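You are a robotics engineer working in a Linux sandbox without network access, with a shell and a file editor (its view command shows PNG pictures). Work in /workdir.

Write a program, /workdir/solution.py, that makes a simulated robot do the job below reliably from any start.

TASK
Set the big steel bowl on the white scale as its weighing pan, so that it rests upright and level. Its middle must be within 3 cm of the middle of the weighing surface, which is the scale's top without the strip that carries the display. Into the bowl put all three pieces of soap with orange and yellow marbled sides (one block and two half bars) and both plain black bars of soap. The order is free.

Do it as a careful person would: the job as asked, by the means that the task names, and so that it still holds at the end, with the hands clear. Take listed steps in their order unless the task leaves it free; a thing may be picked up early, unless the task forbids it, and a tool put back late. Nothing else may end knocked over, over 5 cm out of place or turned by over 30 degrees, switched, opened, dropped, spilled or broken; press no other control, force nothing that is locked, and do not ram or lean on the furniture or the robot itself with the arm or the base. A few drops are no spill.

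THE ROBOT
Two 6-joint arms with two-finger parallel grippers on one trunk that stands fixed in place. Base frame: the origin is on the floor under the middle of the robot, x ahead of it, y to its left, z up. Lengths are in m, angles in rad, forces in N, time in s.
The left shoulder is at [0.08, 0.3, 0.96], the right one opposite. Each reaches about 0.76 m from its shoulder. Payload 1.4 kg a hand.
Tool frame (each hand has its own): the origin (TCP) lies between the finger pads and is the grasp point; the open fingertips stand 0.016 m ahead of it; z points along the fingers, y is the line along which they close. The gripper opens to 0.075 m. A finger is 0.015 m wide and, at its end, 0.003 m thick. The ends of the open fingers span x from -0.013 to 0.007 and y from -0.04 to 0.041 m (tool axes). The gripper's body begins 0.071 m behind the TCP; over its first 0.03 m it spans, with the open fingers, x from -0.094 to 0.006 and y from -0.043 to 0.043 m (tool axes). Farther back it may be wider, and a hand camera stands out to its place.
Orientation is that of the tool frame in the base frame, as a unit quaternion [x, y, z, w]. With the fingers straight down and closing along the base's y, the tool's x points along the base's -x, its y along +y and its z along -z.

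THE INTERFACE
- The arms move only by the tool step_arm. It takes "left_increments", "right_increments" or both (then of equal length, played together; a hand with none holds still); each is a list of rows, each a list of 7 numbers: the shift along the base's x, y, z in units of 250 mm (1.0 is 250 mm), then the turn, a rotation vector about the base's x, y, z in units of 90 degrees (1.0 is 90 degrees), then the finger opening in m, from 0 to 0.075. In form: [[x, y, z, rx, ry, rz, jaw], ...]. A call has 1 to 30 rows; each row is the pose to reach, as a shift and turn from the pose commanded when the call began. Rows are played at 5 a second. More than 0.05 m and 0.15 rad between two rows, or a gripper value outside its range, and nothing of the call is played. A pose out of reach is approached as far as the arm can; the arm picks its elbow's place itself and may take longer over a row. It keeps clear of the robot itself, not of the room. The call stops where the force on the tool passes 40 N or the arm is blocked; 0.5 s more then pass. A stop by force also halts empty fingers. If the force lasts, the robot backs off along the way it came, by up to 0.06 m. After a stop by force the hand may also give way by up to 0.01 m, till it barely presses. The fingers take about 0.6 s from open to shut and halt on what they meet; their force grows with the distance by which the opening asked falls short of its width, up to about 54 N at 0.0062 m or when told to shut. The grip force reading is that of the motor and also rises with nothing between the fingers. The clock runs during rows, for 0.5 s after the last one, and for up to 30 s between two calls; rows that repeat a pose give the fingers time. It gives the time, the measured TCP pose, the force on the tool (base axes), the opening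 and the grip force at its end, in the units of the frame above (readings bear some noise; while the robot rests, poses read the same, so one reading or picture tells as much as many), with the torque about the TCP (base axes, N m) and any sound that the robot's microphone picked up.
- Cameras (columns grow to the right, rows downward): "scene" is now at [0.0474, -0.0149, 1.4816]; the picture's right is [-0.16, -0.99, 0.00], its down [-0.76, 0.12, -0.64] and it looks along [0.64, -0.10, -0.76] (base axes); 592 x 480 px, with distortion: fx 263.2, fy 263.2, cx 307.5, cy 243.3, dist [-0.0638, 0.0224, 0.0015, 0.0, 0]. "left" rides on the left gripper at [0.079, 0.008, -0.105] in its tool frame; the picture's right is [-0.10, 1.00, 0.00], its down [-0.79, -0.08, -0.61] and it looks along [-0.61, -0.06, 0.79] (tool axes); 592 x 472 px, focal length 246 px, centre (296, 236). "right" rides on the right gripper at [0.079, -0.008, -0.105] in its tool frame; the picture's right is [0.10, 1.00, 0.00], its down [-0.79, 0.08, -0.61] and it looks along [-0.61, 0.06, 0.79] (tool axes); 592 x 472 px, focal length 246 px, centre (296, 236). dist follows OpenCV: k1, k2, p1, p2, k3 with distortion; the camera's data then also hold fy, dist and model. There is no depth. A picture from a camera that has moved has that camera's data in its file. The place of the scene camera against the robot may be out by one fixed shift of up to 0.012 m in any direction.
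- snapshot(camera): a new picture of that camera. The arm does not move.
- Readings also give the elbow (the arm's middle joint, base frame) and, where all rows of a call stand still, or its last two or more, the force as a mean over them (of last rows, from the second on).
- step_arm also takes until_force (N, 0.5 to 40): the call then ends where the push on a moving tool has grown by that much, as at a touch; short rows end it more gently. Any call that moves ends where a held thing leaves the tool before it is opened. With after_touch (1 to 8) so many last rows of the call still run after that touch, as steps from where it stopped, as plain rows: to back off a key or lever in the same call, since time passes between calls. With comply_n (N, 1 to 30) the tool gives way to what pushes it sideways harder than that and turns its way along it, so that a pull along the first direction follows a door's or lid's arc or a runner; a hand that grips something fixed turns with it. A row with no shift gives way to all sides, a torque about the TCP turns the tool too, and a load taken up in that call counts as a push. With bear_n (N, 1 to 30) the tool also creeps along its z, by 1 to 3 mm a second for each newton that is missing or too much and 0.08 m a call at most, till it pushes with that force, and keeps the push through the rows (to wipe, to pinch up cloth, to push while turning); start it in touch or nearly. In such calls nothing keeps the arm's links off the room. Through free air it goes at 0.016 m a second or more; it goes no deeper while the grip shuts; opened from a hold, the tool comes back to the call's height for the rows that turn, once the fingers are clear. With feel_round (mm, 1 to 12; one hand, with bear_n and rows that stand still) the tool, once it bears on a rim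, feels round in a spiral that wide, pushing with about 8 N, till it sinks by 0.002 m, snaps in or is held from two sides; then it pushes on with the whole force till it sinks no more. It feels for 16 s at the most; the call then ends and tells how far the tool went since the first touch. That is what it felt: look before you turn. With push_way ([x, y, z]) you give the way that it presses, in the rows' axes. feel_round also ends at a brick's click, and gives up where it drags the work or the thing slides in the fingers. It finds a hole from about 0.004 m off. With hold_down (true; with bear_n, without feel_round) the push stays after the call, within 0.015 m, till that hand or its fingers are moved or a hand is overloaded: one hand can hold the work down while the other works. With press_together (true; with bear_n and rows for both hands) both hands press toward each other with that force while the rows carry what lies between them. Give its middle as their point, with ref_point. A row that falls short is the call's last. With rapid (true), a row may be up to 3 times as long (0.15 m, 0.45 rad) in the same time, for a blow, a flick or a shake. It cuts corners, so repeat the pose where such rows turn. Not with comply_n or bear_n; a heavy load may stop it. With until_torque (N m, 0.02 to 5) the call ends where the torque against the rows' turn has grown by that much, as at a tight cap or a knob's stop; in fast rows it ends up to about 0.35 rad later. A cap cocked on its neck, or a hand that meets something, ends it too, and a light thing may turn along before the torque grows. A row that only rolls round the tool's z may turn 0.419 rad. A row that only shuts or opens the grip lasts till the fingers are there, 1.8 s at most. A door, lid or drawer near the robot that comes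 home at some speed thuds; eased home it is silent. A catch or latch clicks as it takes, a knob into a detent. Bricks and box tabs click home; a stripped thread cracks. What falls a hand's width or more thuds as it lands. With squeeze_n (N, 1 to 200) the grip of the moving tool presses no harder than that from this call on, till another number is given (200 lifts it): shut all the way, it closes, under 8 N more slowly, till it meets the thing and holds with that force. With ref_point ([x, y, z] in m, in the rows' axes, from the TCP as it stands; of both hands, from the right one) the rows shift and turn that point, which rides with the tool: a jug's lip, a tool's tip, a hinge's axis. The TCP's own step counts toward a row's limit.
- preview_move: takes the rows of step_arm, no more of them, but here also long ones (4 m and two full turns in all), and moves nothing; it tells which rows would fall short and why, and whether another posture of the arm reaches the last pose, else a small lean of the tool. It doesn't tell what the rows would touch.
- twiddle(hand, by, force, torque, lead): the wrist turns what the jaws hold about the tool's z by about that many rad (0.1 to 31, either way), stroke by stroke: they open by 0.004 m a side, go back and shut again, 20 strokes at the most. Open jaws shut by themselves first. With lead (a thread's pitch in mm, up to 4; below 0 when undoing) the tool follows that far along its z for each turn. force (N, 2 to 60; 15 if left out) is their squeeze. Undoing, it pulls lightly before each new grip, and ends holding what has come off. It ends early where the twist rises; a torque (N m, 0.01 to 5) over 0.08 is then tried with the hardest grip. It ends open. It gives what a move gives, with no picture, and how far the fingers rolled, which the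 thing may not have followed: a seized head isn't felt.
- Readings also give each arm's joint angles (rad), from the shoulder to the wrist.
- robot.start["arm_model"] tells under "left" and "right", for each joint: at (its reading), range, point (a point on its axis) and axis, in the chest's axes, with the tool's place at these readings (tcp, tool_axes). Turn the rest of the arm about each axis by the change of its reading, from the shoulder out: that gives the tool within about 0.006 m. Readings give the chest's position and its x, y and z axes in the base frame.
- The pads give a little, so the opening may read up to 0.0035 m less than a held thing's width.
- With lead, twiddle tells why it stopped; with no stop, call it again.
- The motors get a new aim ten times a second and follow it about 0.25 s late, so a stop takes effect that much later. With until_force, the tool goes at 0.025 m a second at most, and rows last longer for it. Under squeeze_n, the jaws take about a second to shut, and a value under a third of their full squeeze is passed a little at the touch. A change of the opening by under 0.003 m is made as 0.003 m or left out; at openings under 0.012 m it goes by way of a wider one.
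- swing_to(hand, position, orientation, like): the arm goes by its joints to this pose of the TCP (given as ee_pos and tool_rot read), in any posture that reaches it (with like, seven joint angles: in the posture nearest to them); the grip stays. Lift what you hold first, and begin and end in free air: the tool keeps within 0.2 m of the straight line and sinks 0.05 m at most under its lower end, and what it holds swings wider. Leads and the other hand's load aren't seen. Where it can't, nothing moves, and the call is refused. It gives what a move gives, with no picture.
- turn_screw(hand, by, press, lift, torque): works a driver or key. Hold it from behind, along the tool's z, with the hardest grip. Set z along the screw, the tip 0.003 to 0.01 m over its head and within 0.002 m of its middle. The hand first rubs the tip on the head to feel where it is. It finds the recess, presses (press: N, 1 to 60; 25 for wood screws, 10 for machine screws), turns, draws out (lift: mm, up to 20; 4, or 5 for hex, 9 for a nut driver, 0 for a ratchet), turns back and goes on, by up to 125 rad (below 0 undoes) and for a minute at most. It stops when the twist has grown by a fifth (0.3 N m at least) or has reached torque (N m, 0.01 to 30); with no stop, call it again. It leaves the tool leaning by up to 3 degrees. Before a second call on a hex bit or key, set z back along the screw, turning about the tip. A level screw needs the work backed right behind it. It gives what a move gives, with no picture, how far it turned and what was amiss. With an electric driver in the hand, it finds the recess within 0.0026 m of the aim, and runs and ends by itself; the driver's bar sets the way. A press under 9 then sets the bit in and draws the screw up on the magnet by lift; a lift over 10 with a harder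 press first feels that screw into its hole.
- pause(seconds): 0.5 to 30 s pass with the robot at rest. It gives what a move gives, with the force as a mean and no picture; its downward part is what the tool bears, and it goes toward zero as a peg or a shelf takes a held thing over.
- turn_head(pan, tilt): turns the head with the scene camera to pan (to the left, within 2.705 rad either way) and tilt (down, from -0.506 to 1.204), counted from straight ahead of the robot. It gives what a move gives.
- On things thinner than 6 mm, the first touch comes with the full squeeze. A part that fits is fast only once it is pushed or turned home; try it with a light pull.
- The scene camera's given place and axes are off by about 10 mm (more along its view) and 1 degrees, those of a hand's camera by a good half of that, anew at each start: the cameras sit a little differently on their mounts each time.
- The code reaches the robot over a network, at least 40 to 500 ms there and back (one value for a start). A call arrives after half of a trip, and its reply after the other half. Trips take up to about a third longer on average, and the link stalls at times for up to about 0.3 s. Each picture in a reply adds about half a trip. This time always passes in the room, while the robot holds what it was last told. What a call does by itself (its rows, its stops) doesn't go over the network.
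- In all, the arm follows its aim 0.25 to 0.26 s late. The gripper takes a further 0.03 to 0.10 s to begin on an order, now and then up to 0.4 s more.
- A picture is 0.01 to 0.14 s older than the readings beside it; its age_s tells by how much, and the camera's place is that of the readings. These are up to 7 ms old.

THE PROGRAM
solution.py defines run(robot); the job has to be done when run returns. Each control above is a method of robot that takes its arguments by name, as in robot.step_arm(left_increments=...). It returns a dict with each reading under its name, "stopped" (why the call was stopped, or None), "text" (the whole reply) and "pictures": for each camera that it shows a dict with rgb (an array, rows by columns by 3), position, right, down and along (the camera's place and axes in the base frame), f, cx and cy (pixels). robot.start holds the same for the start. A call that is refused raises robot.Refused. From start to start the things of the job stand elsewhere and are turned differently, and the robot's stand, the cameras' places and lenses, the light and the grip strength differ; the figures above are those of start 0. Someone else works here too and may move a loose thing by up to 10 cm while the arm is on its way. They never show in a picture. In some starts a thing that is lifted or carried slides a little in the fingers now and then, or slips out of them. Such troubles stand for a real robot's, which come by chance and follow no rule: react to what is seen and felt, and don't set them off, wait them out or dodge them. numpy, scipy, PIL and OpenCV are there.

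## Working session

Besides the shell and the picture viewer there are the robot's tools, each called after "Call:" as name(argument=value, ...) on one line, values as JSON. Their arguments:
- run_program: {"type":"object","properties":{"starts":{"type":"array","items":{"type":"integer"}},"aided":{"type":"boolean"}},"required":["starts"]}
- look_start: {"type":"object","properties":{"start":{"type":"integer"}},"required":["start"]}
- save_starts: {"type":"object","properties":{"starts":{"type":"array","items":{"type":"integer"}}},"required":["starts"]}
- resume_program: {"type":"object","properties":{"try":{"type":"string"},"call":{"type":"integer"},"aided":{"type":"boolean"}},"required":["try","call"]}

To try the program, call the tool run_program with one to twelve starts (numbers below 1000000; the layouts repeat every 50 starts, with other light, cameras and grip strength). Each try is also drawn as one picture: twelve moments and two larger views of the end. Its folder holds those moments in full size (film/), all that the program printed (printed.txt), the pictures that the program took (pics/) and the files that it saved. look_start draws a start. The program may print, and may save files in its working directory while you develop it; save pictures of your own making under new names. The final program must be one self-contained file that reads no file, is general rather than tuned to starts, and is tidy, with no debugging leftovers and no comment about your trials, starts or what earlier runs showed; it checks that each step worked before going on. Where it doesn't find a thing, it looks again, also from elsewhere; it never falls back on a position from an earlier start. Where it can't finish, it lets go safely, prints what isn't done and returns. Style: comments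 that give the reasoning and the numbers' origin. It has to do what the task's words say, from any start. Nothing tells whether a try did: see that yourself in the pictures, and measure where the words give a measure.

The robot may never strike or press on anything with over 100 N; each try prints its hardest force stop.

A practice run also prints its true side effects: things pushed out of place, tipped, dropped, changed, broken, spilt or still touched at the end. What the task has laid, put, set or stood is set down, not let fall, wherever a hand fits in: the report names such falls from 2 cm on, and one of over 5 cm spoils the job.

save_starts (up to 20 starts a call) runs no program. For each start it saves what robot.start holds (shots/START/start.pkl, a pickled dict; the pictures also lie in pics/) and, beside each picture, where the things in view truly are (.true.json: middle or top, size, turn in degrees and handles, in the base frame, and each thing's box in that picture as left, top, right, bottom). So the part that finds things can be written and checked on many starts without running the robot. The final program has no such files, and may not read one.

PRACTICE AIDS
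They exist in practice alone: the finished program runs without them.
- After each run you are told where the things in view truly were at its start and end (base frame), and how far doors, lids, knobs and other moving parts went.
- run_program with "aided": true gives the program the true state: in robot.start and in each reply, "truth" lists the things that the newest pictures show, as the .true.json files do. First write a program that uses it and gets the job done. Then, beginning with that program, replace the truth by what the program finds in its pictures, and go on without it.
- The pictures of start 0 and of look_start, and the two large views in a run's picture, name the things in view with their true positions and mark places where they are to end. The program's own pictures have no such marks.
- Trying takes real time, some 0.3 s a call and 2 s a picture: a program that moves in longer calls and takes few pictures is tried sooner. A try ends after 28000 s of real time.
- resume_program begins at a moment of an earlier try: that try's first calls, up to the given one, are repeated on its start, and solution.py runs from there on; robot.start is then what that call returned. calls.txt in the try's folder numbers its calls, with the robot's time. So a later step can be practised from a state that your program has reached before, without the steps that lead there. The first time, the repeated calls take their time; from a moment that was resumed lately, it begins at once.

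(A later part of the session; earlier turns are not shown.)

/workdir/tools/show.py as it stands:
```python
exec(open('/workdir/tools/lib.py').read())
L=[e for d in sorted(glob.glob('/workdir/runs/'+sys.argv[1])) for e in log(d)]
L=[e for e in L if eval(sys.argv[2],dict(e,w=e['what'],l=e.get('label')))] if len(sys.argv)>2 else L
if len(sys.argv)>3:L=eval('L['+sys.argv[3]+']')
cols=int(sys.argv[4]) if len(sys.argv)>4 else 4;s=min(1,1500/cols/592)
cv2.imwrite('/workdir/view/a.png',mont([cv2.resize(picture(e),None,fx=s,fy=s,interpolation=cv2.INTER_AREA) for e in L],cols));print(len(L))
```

```bash
cd /workdir; python tools/show.py '023_start26' "call in (67,69,72,75,87,136)" : 3
```

```text
6
```

View /workdir/view/a.png

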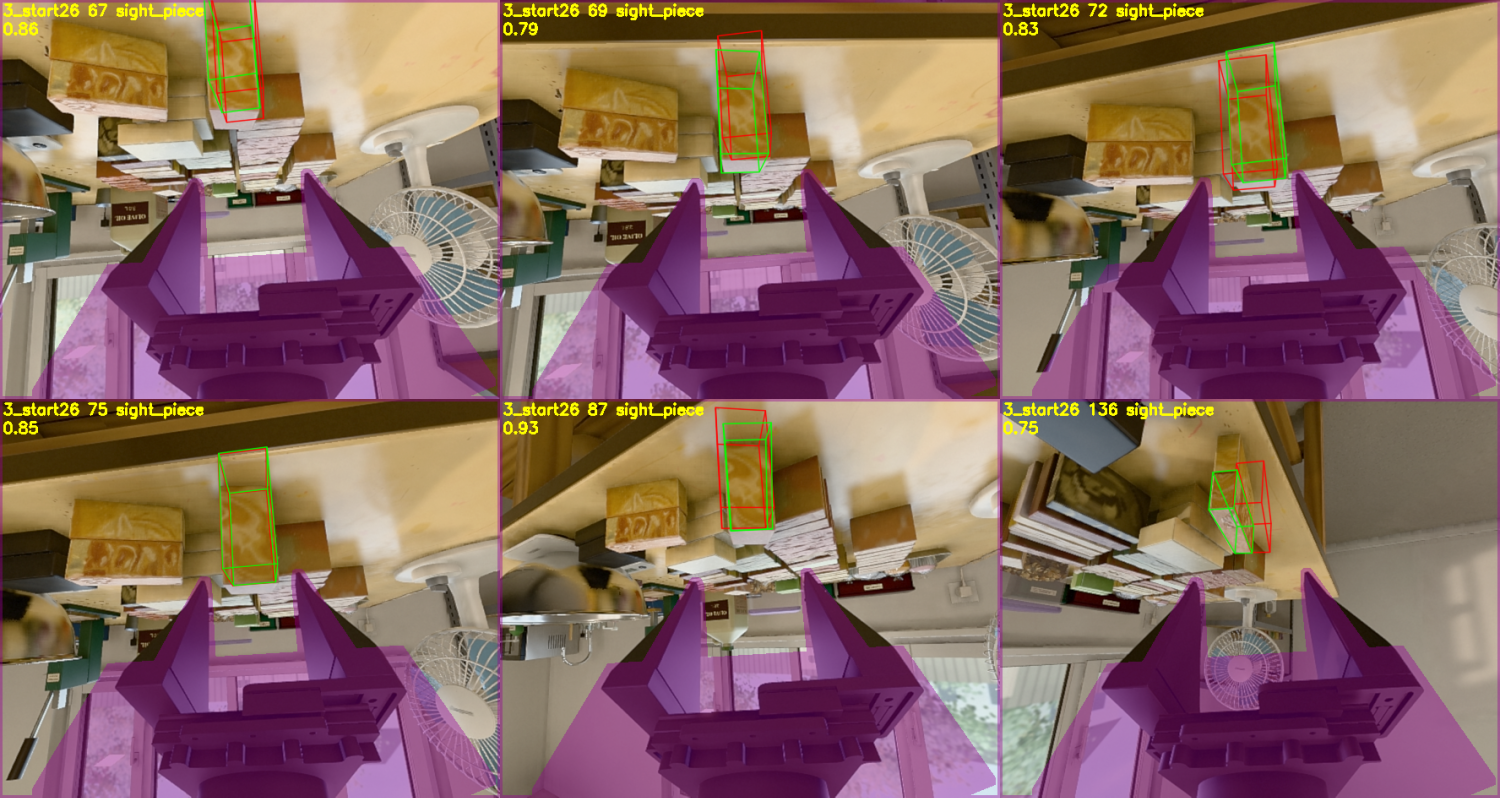

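```bash
cd /workdir; wc -l src/*.py; cat mk.sh; cat src/p1.py
```

```text
  188 src/p1.py
  395 src/p2.py
  373 src/p3.py
  279 src/p4.py
  320 src/p5.py
 1555 total
#!/bin/bash
cd /workdir; if [ "$1" = final ]; then cat src/p[1-5].py > solution.py; else cat src/p[1-5].py dev/harness.py > solution.py; fi; python -c "import ast;ast.parse(open('solution.py').read())" && wc -l solution.py
"""Set the steel bowl on the scale and lay the marbled and the black soap into it.

The head camera finds the things by matching their outlines and colours. The right hand
carries the bowl by its rim; the soap is then moved piece by piece. The arms are soft and read
some degrees off, so each hand looks with its own camera before it grips or enters the bowl,
and it feels a set-down from how the arm falls behind its command. The bench is looked over
again after every step, so whatever was moved or has slipped is taken from where it then lies.

Lengths are in m and angles in rad, in the base frame. A pose is a pair (position, axes).
Most functions take whole stacks of candidates along their leading dimensions.
"""
import copy
import functools
import itertools
from collections import Counter

import cv2
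import numpy as np
from scipy.spatial.transform import Rotation

# Sizes of the furniture and the things, measured on them.
BENCH = 0.86                                   # height of the bench top
STOCK_FROM, STOCK_HEIGHT = 0.098, 0.085        # other soap fills the bench behind a front strip
SCALE = np.array([0.22, 0.17, 0.018])
DISPLAY_STRIP = 0.036                          # along one short side of the scale's top
RIM_HEIGHT, RIM_OUTER, RIM_INNER = 0.124, 0.129, 0.1225
BOWL_R = np.array([0, 0.05, 0.07, 0.084, 0.101, 0.111, 0.117, 0.12, 0.129])    # wall profile
BOWL_Z = np.array([0, 0.0001, 0.012, 0.025, 0.05, 0.075, 0.1, 0.122, 0.124])
SOAP = {'marbled block': (0.088, 0.042, 0.035),                                # longest side first
        'marbled half bar': (0.089, 0.037, 0.022),
        'black bar': (0.088, 0.058, 0.027)}
WANTED = Counter({'marbled block': 1, 'marbled half bar': 2, 'black bar': 2})

OPEN = 0.075
UP = np.array([0.0, 0.0, 1.0])
FINGERS_DOWN = np.diag([-1.0, 1.0, -1.0])
CORNERS = np.array(list(itertools.product((-0.5, 0.5), repeat=3)))
FLAT_CIRCLE = np.array([(np.cos(angle), np.sin(angle), 0) for angle in np.arange(24) * np.pi / 12])
RANDOM = np.random.default_rng(0)


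class Setback(Exception):
    """A step did not go as it should; the bench has to be looked at afresh."""


# ------------------------------------------------------------------------------- geometry

def rotation(vector):
    return Rotation.from_rotvec(vector).as_matrix()


def turn_between(first, second):
    """The rotation vector that takes the first axes to the second."""
    return Rotation.from_matrix(second @ np.swapaxes(first, -1, -2)).as_rotvec()


def about(axis, angle):
    """Rotation about the x, y or z axis (0, 1 or 2)."""
    i, j = (axis + 1) % 3, (axis + 2) % 3
    matrix = np.zeros(np.shape(angle) + (3, 3))
    matrix[..., axis, axis] = 1
    matrix[..., i, i] = matrix[..., j, j] = np.cos(angle)
    matrix[..., j, i] = np.sin(angle)
    matrix[..., i, j] = -np.sin(angle)
    return matrix


def hand_axes(heading, tilt, bank=0.0):
    """Fingers down, then tilted towards the heading; bank tips the line they close along."""
    return about(2, heading) @ about(0, bank) @ about(1, -tilt) @ FINGERS_DOWN


def vector(x, y, z):
    return np.stack(np.broadcast_arrays(x, y, z), -1).astype(float)


def length(vectors):
    return np.sqrt(np.einsum('...i,...i', vectors, vectors))


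def placed(points, position, axes):
    """Points of a body, in the frame in which the body has this pose."""
    return points @ np.swapaxes(axes, -1, -2) + position[..., None, :]


def short_of(wanted, value):
    return np.maximum(0, wanted - value)


def minimise(cost, mean, spread, rounds=14, batch=200):
    """Cross-entropy search: the costs here are cheap in batches but have kinks and side minima."""
    mean = np.array(mean, float)
    best, covariance = mean, np.diag(np.square(spread))
    for _ in range(rounds):
        trials = RANDOM.multivariate_normal(mean, covariance, batch, check_valid='ignore')
        trials[0], trials[1] = best, mean
        costs = cost(trials)
        elite = trials[np.argsort(costs)[:batch // 10]]
        covariance = 0.25 * covariance + 0.75 * (elite - mean).T @ (elite - mean) / len(elite)
        best, mean = elite[0], elite.mean(0)
    return best, costs.min()


class Box:
    """A cuboid. Its size is given along its own axes."""

    def __init__(self, kind, centre, axes, size):
        self.kind, self.axes = kind, axes
        self.centre, self.size = np.array(centre, float), np.array(size, float)

    def moved(self, shift, yaw=0.0):
        return Box(self.kind, self.centre + shift, about(2, yaw) @ self.axes, self.size)

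    @property
    def leans(self):
        return self.axes[2, 2] < 0.9999

    @property
    def bottom(self):
        return self.centre[2] - abs(self.axes[2]) @ self.size / 2

    @property
    def top(self):
        return 2 * self.centre[2] - self.bottom

    def corners(self):
        return placed(CORNERS * self.size, self.centre, self.axes)

    def skin(self):
        """Points on its faces, at most about 15 mm apart."""
        steps = [np.linspace(-0.5, 0.5, int(np.ceil(side / 0.015)) + 1) for side in self.size]
        grid = np.array(list(itertools.product(*steps)))
        return placed(grid[abs(grid).max(1) > 0.49] * self.size, self.centre, self.axes)

    def gap(self, points):
        """Distance of points from it, below zero inside."""
        over = abs((points - self.centre) @ self.axes) - self.size / 2
        deepest = np.maximum(np.maximum(over[..., 0], over[..., 1]), over[..., 2])
        return length(np.maximum(over, 0)) + np.minimum(deepest, 0)


def standing(kind, size, tipped=(0, 0, 0)):
    """A box over the origin with its lowest corner at height zero."""
    box = Box(kind, np.zeros(3), rotation(tipped), size)
    return box.moved(-box.bottom * UP)


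def wall_table():
    """Distance from the bowl's wall, by radius and height, in steps of 2 mm."""
    along = np.linspace(0, len(BOWL_R) - 1, 250)
    wall_r, wall_z = (np.interp(along, range(len(part)), part) for part in (BOWL_R, BOWL_Z))
    r, z = np.mgrid[0:0.2:0.002, -0.03:0.2:0.002]
    return np.hypot(r[..., None] - wall_r, z[..., None] - wall_z).min(-1) - 0.003


class Bowl:
    WALL = wall_table()

    def __init__(self, foot, axes=np.eye(3)):
        self.foot, self.axes = np.array(foot, float), axes

    @property
    def rim(self):
        return self.foot + self.axes[..., 2] * RIM_HEIGHT

    def gap(self, points):
        local = (points - self.foot) @ self.axes
        i = np.hypot(local[..., 0], local[..., 1]) / 0.002 + 0.5
        j = (local[..., 2] + 0.03) / 0.002 + 0.5
        rows, columns = self.WALL.shape
        return self.WALL[np.minimum(i, rows - 1).astype(int), np.clip(j, 0, columns - 1).astype(int)]

    def outside(self, points):
        """How far points lie outside the bowl taken as a solid."""
        local = points - self.foot
        return np.maximum(local[..., 2] - RIM_HEIGHT, length(local[..., :2]) - np.interp(local[..., 2], BOWL_Z, BOWL_R))

    def above_floor(self, points):
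        """Height of points over the bowl's inside, which lies 3 to 4 mm within the profile."""
        local = points - self.foot
        r = np.hypot(local[..., 0], local[..., 1]) + 0.004
        return local[..., 2] - 0.003 - np.interp(r, BOWL_R, BOWL_Z)

    def skin(self):
        angle = np.linspace(0, 2 * np.pi, 36, endpoint=False)[:, None]
        return placed(vector(BOWL_R * np.cos(angle), BOWL_R * np.sin(angle), BOWL_Z).reshape(-1, 3), self.foot, self.axes)
```

```bash
cd /workdir; cat src/p2.py
```

```text
# --------------------------------------------------------------------------------- vision

def ramp(value, low, high):
    return np.clip((value - low) / (high - low), 0, 1)


class View:
    """A picture with its camera, its edges by direction, and what its colours could be."""
    WAYS = 12                                                 # edge directions, 15 degrees apart

    def __init__(self, picture, position=None, axes=None):
        given = np.array([picture[name] for name in ('right', 'down', 'along')]).T
        self.position = np.array(picture['position']) if position is None else position
        self.axes = given if axes is None else axes
        self.focal = np.array([picture['f'], picture.get('fy', picture['f'])])
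        self.middle = np.array([picture['cx'], picture['cy']])
        rgb = np.ascontiguousarray(picture['rgb'], np.float32) / 255
        if 'dist' in picture:
            lens = np.vstack([np.c_[np.diag(self.focal), self.middle], UP])
            rgb = cv2.undistort(rgb, lens, np.array(picture['dist'], float))
        self.rgb = rgb
        self.seen = np.pad(np.ones(np.subtract(rgb.shape[:2], 6), np.float32), 3)
        self.edges = {0: self.find_edges()}
        self.colours = {}

    def find_edges(self):
        # The square root lifts the faint edges of the black bars.
        smooth = cv2.GaussianBlur(np.sqrt(self.rgb + 0.004), (0, 0), 0.7)
        gx, gy = (cv2.Sobel(smooth, cv2.CV_32F, *order) / 8 for order in ((1, 0), (0, 1)))
        xx, xy, yy = (cv2.GaussianBlur(product.sum(2), (0, 0), 0.5) for product in (gx * gx, gx * gy, gy * gy))
        # Dividing by the strongest response nearby makes faint and strong edges count alike
        # and keeps their crests sharp; 0.012 is what the grain of a picture gives.
        norm = 0.55 * cv2.dilate(np.sqrt(xx + yy), np.ones((5, 5))) + 0.012 * 0.55
        ways = np.arange(self.WAYS) * 2 * np.pi / self.WAYS
        return np.array([np.sqrt(np.maximum(0, (xx - yy) * np.cos(way) + 2 * xy * np.sin(way) - 0.7 * (xx + yy)))
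                         / norm for way in ways], np.float32)

    def judge_colours(self, bench_points):
        """Rate each pixel as marbled, black or white, against the bare bench in this very light."""
        rgb = cv2.GaussianBlur(self.rgb, (0, 0), 0.7) + 0.03
        red, green, blue = np.log(rgb).transpose(2, 0, 1)
        pixels = self.pixels(bench_points[None])
        usable = self.at(self.seen, pixels) > 0.5
        if usable.sum() < 20:
            pixels, usable = self.middle * RANDOM.uniform(0, 2, (1, 500, 2)), np.ones((1, 500), bool)
        warm, bright = red - blue, red - np.percentile(self.at(red, pixels)[usable], 60)
        warmer = warm - np.clip(np.median(self.at(warm, pixels)[usable]), 0.3, 0.8)
        pink = red - green - 0.27 * warm                       # the same for the bench in sun and shade
        pink -= np.clip(np.median(self.at(pink, pixels)[usable]), 0, 0.03)
        swirls = np.sqrt(cv2.GaussianBlur(np.square(green - cv2.medianBlur(green, 5)), (0, 0), 1.5))
        self.colours = {
            # Shadows on the bench and the clay bars are as deep an orange as the marbling, but darker.
            'marbled': ramp(warmer + 0.8 * np.minimum(bright, 0), 0.08, 0.32) * ramp(bright, -0.7, -0.45),
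            # A marbled face that looks up is as pale as the bench, but has swirls: 0.04 against 0.01.
            'swirled': ramp(swirls, 0.018, 0.033) * ramp(warmer, -0.05, 0.1) * ramp(bright, -0.55, -0.35),
            # The crust on one face is pink, and turns brown in the shade.
            'crust': ramp(pink, 0.025, 0.06) * ramp(bright + pink, -0.3, -0.15) * ramp(warmer - 4 * pink, -0.03, -0.18),
            # The black bars' tops shine blue-grey; their sides are very dark and tinted by the bench.
            'black': np.maximum(ramp(warm, 0.3, 0.1) * ramp(bright, -0.25, -0.55),
                                ramp(red - green, 0.45, 0.33) * ramp(bright, -0.95, -1.25)),
            'dark': ramp(bright, -0.35, -0.75),
            'white': ramp(abs(warm), 0.22, 0.1) * ramp(bright, -0.3, -0.1)}

    def squaring_turn(self, doubt):
        """The turn that squares the camera with the room, to about half a degree.

        The long lines in sight (bench, stock, walls, window) mostly run along the base's axes, so
        the plane through the camera and such a line holds one of these axes.
        """
        lines = cv2.createLineSegmentDetector().detect((255 * np.sqrt(self.rgb.mean(2))).astype(np.uint8))[0]
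        ends = np.zeros((1, 2, 2)) if lines is None else lines.reshape(-1, 2, 2)
        ends = ends[(self.at(self.seen, ends).min(1) > 0.5) & (length(ends[:, 0] - ends[:, 1]) > 12)]
        sizes = length(ends[:, 0] - ends[:, 1])
        rays = vector(*np.moveaxis((ends - self.middle) / self.focal, -1, 0), 1) @ self.axes.T
        normals = np.cross(rays[:, 0], rays[:, 1])
        normals /= length(normals)[:, None]

        def cost(tolerance):
            def rate(turns):
                off = abs(normals @ np.swapaxes(rotation(turns), 1, 2)).min(2) / np.hypot(tolerance, 0.35 / sizes)
                return 0.004 * np.square(turns / doubt).sum(1) - weighted(np.exp(-off ** 2 / 2), np.minimum(sizes, 120))
            return rate

        starts = [minimise(cost(tolerance), np.zeros(3), 1.5 * doubt, 7, 300)[0] for tolerance in (0.03, 0.015, 0.008)]
        return min((minimise(cost(0.004), start, [0.012] * 3, 8, 150) for start in starts), key=lambda fit: fit[1])[0]

    def pixels(self, points):
        local = (points - self.position) @ self.axes
        return local[..., :2] / np.maximum(local[..., 2:], 0.01) * self.focal + self.middle

    @staticmethod
    def at(image, pixels):
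        return cv2.remap(image.astype(np.float32, copy=False), pixels.astype(np.float32), None, cv2.INTER_LINEAR)

    def outline(self, points, margin):
        """A mask of the pixels that a convex body covers."""
        mask = np.zeros(self.seen.shape, np.uint8)
        cv2.fillConvexPoly(mask, cv2.convexHull(np.round(self.pixels(points)).astype(np.int32)), 1)
        return cv2.dilate(mask, np.ones((2 * margin + 1,) * 2, np.uint8)) > 0

    def hide(self, points, margin):
        self.seen[self.outline(points, margin)] = 0

    def without(self, boxes):
        rest = copy.copy(self)
        rest.seen = self.seen.copy()
        for box in boxes:
            rest.hide(box.corners(), 1)
        return rest

    def change(self, earlier, points):
        """The share of a body's outline in which an earlier picture from the same place is different."""
        difference = abs(cv2.GaussianBlur(self.rgb - earlier.rgb, (0, 0), 1.2)).max(2)
        return weighted(difference.ravel() > 0.1, self.outline(points, 0).ravel())

    def along(self, first, second, blur):
        """Edge strength along short pieces of line, and whether each piece is in sight."""
        if blur not in self.edges:
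            widen = np.ones((2 * blur - 1,) * 2, np.uint8)
            self.edges[blur] = np.array([cv2.GaussianBlur(cv2.dilate(way, widen), (0, 0), blur)
                                         for way in self.edges[0]])
        first, second = self.pixels(first), self.pixels(second)
        step, pixels = second - first, (first + second) / 2
        way = np.round(np.arctan2(step[..., 0], -step[..., 1]) * self.WAYS / np.pi) % self.WAYS
        seen = self.at(self.seen, pixels)
        rows, columns = self.seen.shape
        pixels[..., 1] += way * rows
        return self.at(self.edges[blur].reshape(-1, columns), pixels) * seen, seen


def weighted(values, weights, doubt=0.0):
    """Weighted mean; doubt adds weight that counts as zero, so a sliver in sight proves little."""
    return (values * weights).sum(-1) / (weights.sum(-1) + doubt + 1e-12)


def unit_box():
    """Pieces of the edges and points of the faces of a unit cube, with the faces they belong to."""
    normals = np.vstack([np.eye(3), -np.eye(3)])
    edges, faces = [], []
    for a, b in itertools.combinations(range(6), 2):
        way = abs(np.cross(normals[a], normals[b]))
        if way.any():
            edges += [((normals[a] + normals[b]) / 2 + t * way, way, a, b) for t in np.linspace(-0.38, 0.38, 8)]
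    for a, s, t in itertools.product(range(6), (-0.3, 0, 0.3), (-0.3, 0, 0.3)):
        faces.append((normals[a] / 2 + s * normals[(a + 1) % 3] + t * normals[(a + 2) % 3], a))
    return [normals] + [np.array(column) for rows in (edges, faces) for column in zip(*rows)]


NORMALS, EDGE_AT, EDGE_WAY, EDGE_FACE_A, EDGE_FACE_B, FACE_AT, FACE_OF = unit_box()


def colour_of(box):
    return box.kind.split()[0]


def face_colours(view, box, centre, axes):
    """For points on the faces of a box at each of these poses: how well the colour fits there, and
    what share of the box's picture the point stands for (none if it is hidden)."""
    eye = np.einsum('ni,nij->nj', view.position - centre, axes)
    area = np.maximum(eye @ NORMALS.T - np.tile(box.size, 2) / 2, 1e-9)[:, FACE_OF] / box.size[FACE_OF % 3]
    pixels = view.pixels(placed(FACE_AT * box.size, centre, axes))
    fitting = view.at(view.colours[colour_of(box)], pixels)
    if colour_of(box) == 'marbled':                            # the crust is the block's end, a half bar's narrow side
        crusted = FACE_OF % 3 == np.argsort(box.size)[2 if box.kind == 'marbled block' else 1]
        fitting = np.max([fitting, view.at(view.colours['crust'], pixels) * np.where(crusted, 0.9, 0.2),
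                          view.at(view.colours['swirled'], pixels) * 0.8 * (~crusted & (FACE_OF == 2))], 0)
    return fitting, area / area.sum(1, keepdims=True) * view.at(view.seen, pixels)


def box_score(view, box, centre, axes, blur):
    """How well a box fits at each of these poses: its edges, and its colour inside but not just around it."""
    eye = np.einsum('ni,nij->nj', view.position - centre, axes)
    facing = eye @ NORMALS.T > np.tile(box.size, 2) / 2
    a, b = facing[:, EDGE_FACE_A], facing[:, EDGE_FACE_B]
    share = (EDGE_WAY @ box.size) * np.sqrt(1.01 - np.square(eye / length(eye)[:, None] @ EDGE_WAY.T))
    ends = [placed((EDGE_AT + end * EDGE_WAY) * box.size, centre, axes) for end in (-0.02, 0.02)]
    strength, seen = view.along(*ends, blur)
    edges = weighted(strength, share * (a | b) * seen, 0.1 * (share * (a | b)).sum(1))
    pixels = view.pixels(placed(EDGE_AT * (box.size + 0.012), centre, axes))
    around = weighted(view.at(view.colours[colour_of(box)], pixels), share * (a ^ b) * view.at(view.seen, pixels))
    return edges + 0.5 * (weighted(*face_colours(view, box, centre, axes), 0.1) - around)


def rim_score(view, centre, axes, blur):
    """How well the two circles of the bowl's lip fit, for each pose of the rim's middle."""
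    angle = np.linspace(0, 2 * np.pi, 90, endpoint=False)[:, None]
    radius, height = np.array([RIM_OUTER, RIM_INNER]), np.array([0, -0.0015])
    ends = [placed(vector(radius * np.cos(angle + end), radius * np.sin(angle + end), height).reshape(-1, 3),
                   centre, axes) for end in (-0.01, 0.01)]
    strength, seen = view.along(*ends, blur)
    near = np.sqrt(length(view.pixels(ends[0]) - view.pixels(ends[1])))     # the near part tells more
    return weighted(strength, seen * near, doubt=15)


def in_batches(score, trials):
    return np.concatenate([score(trials[at:at + 2000]) for at in range(0, len(trials), 2000)])


def bench_grid(front, depth, step):
    """Places on the bench from its front edge back, over the width that the arms can reach."""
    x, y = np.mgrid[front:front + depth:step, -0.75:0.8:step]
    return vector(x, y, BENCH).reshape(-1, 3)


def find_front(view):
    """The x of the bench's front edge: the long line with the lit top behind it and shade before."""
    x, y = np.meshgrid(np.arange(0.25, 0.7, 0.002), np.arange(-0.45, 0.55, 0.01), indexing='ij')
    strength, seen = view.along(vector(x, y - 0.002, BENCH), vector(x, y + 0.002, BENCH), 1)
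    top, side = (view.at(view.rgb[..., 1], view.pixels(vector(x + step, y, BENCH))) for step in (0.008, -0.008))
    score = weighted(strength * (top - side), seen, doubt=20)
    return x[score.argmax(), 0] if score.max() > 0.04 else None


def refine_box(view, box, spread=0.004, blur=0):
    """Slide and turn a box on its support till it fits best; gives the box and its score."""
    def cost(trials):
        return -box_score(view, box, box.centre + vector(*trials.T[:2], 0), about(2, trials[:, 2]) @ box.axes, blur)
    best, lowest = minimise(cost, np.zeros(3), [spread, spread, 0.008 / box.size[:2].max()], 8, 100)
    return box.moved(vector(*best[:2], 0), best[2]), -lowest


def search_box(view, box, places, tries, blur=0):
    """The best fits of a standing box on one of these places, turned in any way."""
    names = ('marbled', 'swirled') if colour_of(box) == 'marbled' else (colour_of(box),)
    patch = cv2.blur(np.max([view.colours[name] for name in names] + [1 - view.seen], 0), (7, 7))
    places = places[view.at(patch, view.pixels(places[:, None] + box.centre))[:, 0] > 0.3]
    if not len(places):
        return []
    yaws = np.arange(24 if box.leans else 12) * np.pi / 12
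    trials = np.c_[np.repeat(places, len(yaws), 0), np.tile(yaws, len(places))]
    scores = in_batches(lambda some: box_score(view, box, some[:, :3] + box.centre, about(2, some[:, 3]) @ box.axes,
                                               2 * blur or 1), trials)
    found = []
    while len(found) < tries and scores.max() > 0:
        best = trials[scores.argmax()]
        found.append(refine_box(view, box.moved(best[:3], best[3]), blur=blur))
        scores[length(trials[:, :3] - best[:3]) < 0.03] = 0
    return found


PLATE = standing('white plate', [*SCALE[:2], 0.002])           # of the scale only its top shows


def refine_scale(view, scale):
    plate, score = refine_box(view, Box(PLATE.kind, scale.centre + UP * SCALE[2] / 2, scale.axes, PLATE.size))
    return Box('scale', plate.centre - UP * SCALE[2] / 2, plate.axes, SCALE), score


def find_scale(view, front):
    """The scale, with its x axis towards the display; None if it isn't in sight."""
    found = search_box(view, PLATE, bench_grid(front + 0.07, 0.2, 0.008) + UP * (SCALE[2] - 0.001), 8)
    plate, score = max(found, key=lambda fit: fit[1], default=(None, 0))
    if score < 0.6:
        return None
    # The display and its key darken one end of the top more than the maker's name does the other.
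    x, y = np.mgrid[0.07:0.1:0.002, -0.07:0.07:0.002]
    ends = [view.at(view.rgb[..., 0], view.pixels(placed(vector(way * x, y, 0), plate.centre, plate.axes)))
            for way in (1, -1)]
    reverse = np.argmax([np.mean(np.percentile(end, 80) - end) for end in ends])
    return Box('scale', plate.centre - UP * SCALE[2] / 2, plate.axes @ about(2, np.pi * reverse), SCALE)


def refine_bowl(view, room, bowl, spread=0.004):
    def cost(places):
        bowls = room.bowl_at(places)
        return -rim_score(view, bowls.rim, bowls.axes, 0)
    best, lowest = minimise(cost, bowl.foot[:2], [spread] * 2, 6, 100)
    return room.bowl_at(best), -lowest


def find_bowl(view, room):
    """The bowl, standing on the bench or the scale; None if it isn't in sight."""
    places = bench_grid(room.front, 0.36, 0.006)[:, :2]
    angle = np.linspace(-2, 2, 16)
    wall = vector(0.105 * np.cos(angle), 0.105 * np.sin(angle), 0)

    def score(some):
        # The wall mirrors the dim room, which tells the bowl from other round things.
        bowls = room.bowl_at(some)
        dark = view.at(view.colours['dark'], view.pixels(bowls.rim[:, None] + wall)).mean(1)
        return rim_score(view, bowls.rim, bowls.axes, 1) + 0.15 * dark

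    bowl, fit = refine_bowl(view, room, room.bowl_at(places[in_batches(score, places).argmax()]))
    return bowl if fit > 0.25 else None


def range_error(view, room, bowl):
    """The camera's error along its view, from how large the scale and the bowl look."""
    position, sight = view.position, (room.pan - view.position) / length(room.pan - view.position)
    shifts = np.linspace(-0.042, 0.042, 15)
    scores = []
    for shift in shifts:
        view.position = position + shift * sight
        scores.append(0.5 * refine_scale(view, room.scale)[1] + refine_bowl(view, room, bowl, 0.008)[1] - 15 * shift ** 2)
    view.position = position
    return shifts[np.convolve(scores, (1, 2, 1), 'same').argmax()] * sight


def resting_ways(kind, may_lean):
    """How a piece may rest, alone or stacked on its like: the box that shows, the count, and a
    discount on its score for the ways that it would seldom come to."""
    long, wide, thin = SOAP[kind]
    flat, on_edge, upright = (long, wide, thin), (long, thin, wide), (wide, thin, long)
    level = {'marbled block': [(upright, 1, 0), (flat, 1, 0.03), (on_edge, 1, 0.05)],
             'marbled half bar': [(on_edge, 2, 0), (on_edge, 1, 0), (flat, 1, 0.02), (upright, 1, 0.15)],
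             'black bar': [(flat, 2, 0), (flat, 1, 0), (on_edge, 1, 0.05), (upright, 1, 0.1)]}[kind]
    ways = [(standing(kind, np.multiply(size, (1, 1, count))), count, discount) for size, count, discount in level]
    if may_lean:                                               # on a neighbour, with an end or a long side
        tips = [(0, 0.38, 0), (0, 0.78, 0), (0, 1.18, 0), (0.5, 0, 0)]
        ways += [(standing(kind, size, tipped), 1, 0.08) for size in (flat, on_edge) for tipped in tips]
    return ways


def credit(view, box, room):
    """What speaks for or against a fit besides its score, from where all the pieces last were seen.

    Clay and charcoal bars in the stock come near the wanted soap in colour and score up to 0.67.
    But a piece either lies where one did before, or it has brought its colour with it.
    """
    pose, corners = (box.centre[None], box.axes[None]), box.corners()
    now, shown = face_colours(view, box, *pose)
    if shown.sum() < 0.4 or weighted(now, shown, 0.1)[0] < 0.3:
        return -1
    if room.bowl.outside(corners).min() < -0.008 or any(decoy.gap(box.centre) < 0.02 for decoy in room.decoys):
        return -1
    if any(piece.kind == box.kind and piece.gap(box.centre) < 0.005 for piece in room.settled):
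        return 0.05
    if room.background is None:
        return -1.5 * np.clip(box.centre[0] - room.front - STOCK_FROM, 0, 0.1)
    before, bare = face_colours(room.background, box, *pose)
    brought = ((now - 2 * before) * np.minimum(shown, bare)).sum()
    return brought * (0.15 if brought > 0 else 0.6) - 0.06 * ramp(room.stock_gap(corners).min(), -0.005, -0.02)


def explain(view, room, missing, may_lean):
    """The set of boxes that best explains the picture, with no more of a kind than are missing."""
    places = bench_grid(room.front + 0.005, 0.26, 0.006)
    places[:, 2] = room.level_at(places)
    in_strip = places[:, 0] < room.front + STOCK_FROM
    fits = []
    for kind, part in itertools.product(missing, (in_strip, ~in_strip)):
        for way, count, discount in resting_ways(kind, may_lean):
            if count <= missing[kind]:
                for box, score in search_box(view, way, places[part], 2 if way.leans else 4):
                    worth = (score + credit(view, box, room) - discount - 0.52) * count      # true fits: 0.55 to 1.1
                    if worth > 0:
                        fits.append((worth, count, box, view.outline(box.corners(), 0)))
    fits = sorted(fits, key=lambda fit: -fit[0])[:40]
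    clash = [[(a[3] & b[3]).sum() > 0.35 * min(a[3].sum(), b[3].sum()) or a[2].gap(b[2].centre) < 0.005
              for a in fits] for b in fits]

    def best_set(chosen, left):
        options = [(sum(fits[i][0] for i in chosen), chosen)]
        for i in range(chosen[-1] + 1 if chosen else 0, len(fits)):
            _, count, box, _ = fits[i]
            if count <= left[box.kind] and not any(clash[i][j] for j in chosen):
                options.append(best_set(chosen + [i], left - Counter({box.kind: count})))
        return max(options)

    return [Box(box.kind, box.centre + UP * box.size[2] * ((level + 0.5) / count - 0.5), box.axes, box.size / (1, 1, count))
            for _, count, box, _ in (fits[i] for i in best_set([], missing)[1]) for level in range(count)]


def find_pieces(view, room, missing):
    """The missing pieces that show. Those not in their old places may lean, or be half hidden by the others."""
    # The bowl mirrors the soap, and the bench's edge would pass for the edge of a piece.
    view = view.without([Box('edge', (room.front, 0, BENCH), np.eye(3), (0.004, 1, 0))])
    view.hide(room.bowl.skin(), 2)
    found = [piece for piece in explain(view, room, missing, False) if not room.strayed(piece)]
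    more = explain(view.without(found), room, missing - Counter(piece.kind for piece in found), True)
    return found + [piece for piece in more if all(other.gap(piece.centre) > 0.005 for other in found)]


def other_ways(view, piece, room, fallen):
    """How a piece that was seen from afar may truly lie, each way with a discount on its score."""
    ways = [(piece, 0.08 * piece.leans)]
    if fallen:
        x, y = np.mgrid[-0.03:0.031:0.006, -0.03:0.031:0.006].reshape(2, -1)
        places = piece.centre + vector(x, y, 0)
        places[:, 2] = room.level_at(places)
        others = room.without(piece).pieces
        for other in others:                                   # it may also lie on top of one
            over = vector(*places.T[:2], other.centre[2])
            places = np.vstack([places, over[other.gap(over) < 0] + UP * (other.top - other.centre[2])])
        fits = [(score - discount, box, discount) for way, count, discount in resting_ways(piece.kind, True)
                if count == 1 for box, score in search_box(view, way, places, 2, blur=2)
                if all(other.gap(box.centre) > 0.004 for other in others)]
        ways += [fit[1:] for fit in sorted(fits, key=lambda fit: -fit[0])[:5]]
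    elif piece.bottom < room.level_at(piece.centre) + 0.005:
        # The two short sides are easily mixed up, most of all on an upright piece.
        upright = piece.size[2] == piece.size.max()
        size = piece.size[[1, 0, 2] if upright else [0, 2, 1]]
        ways.append((Box(piece.kind, piece.centre + UP * (size[2] - piece.size[2]) / 2, piece.axes, size), 0 if upright else 0.06))
    return ways
```

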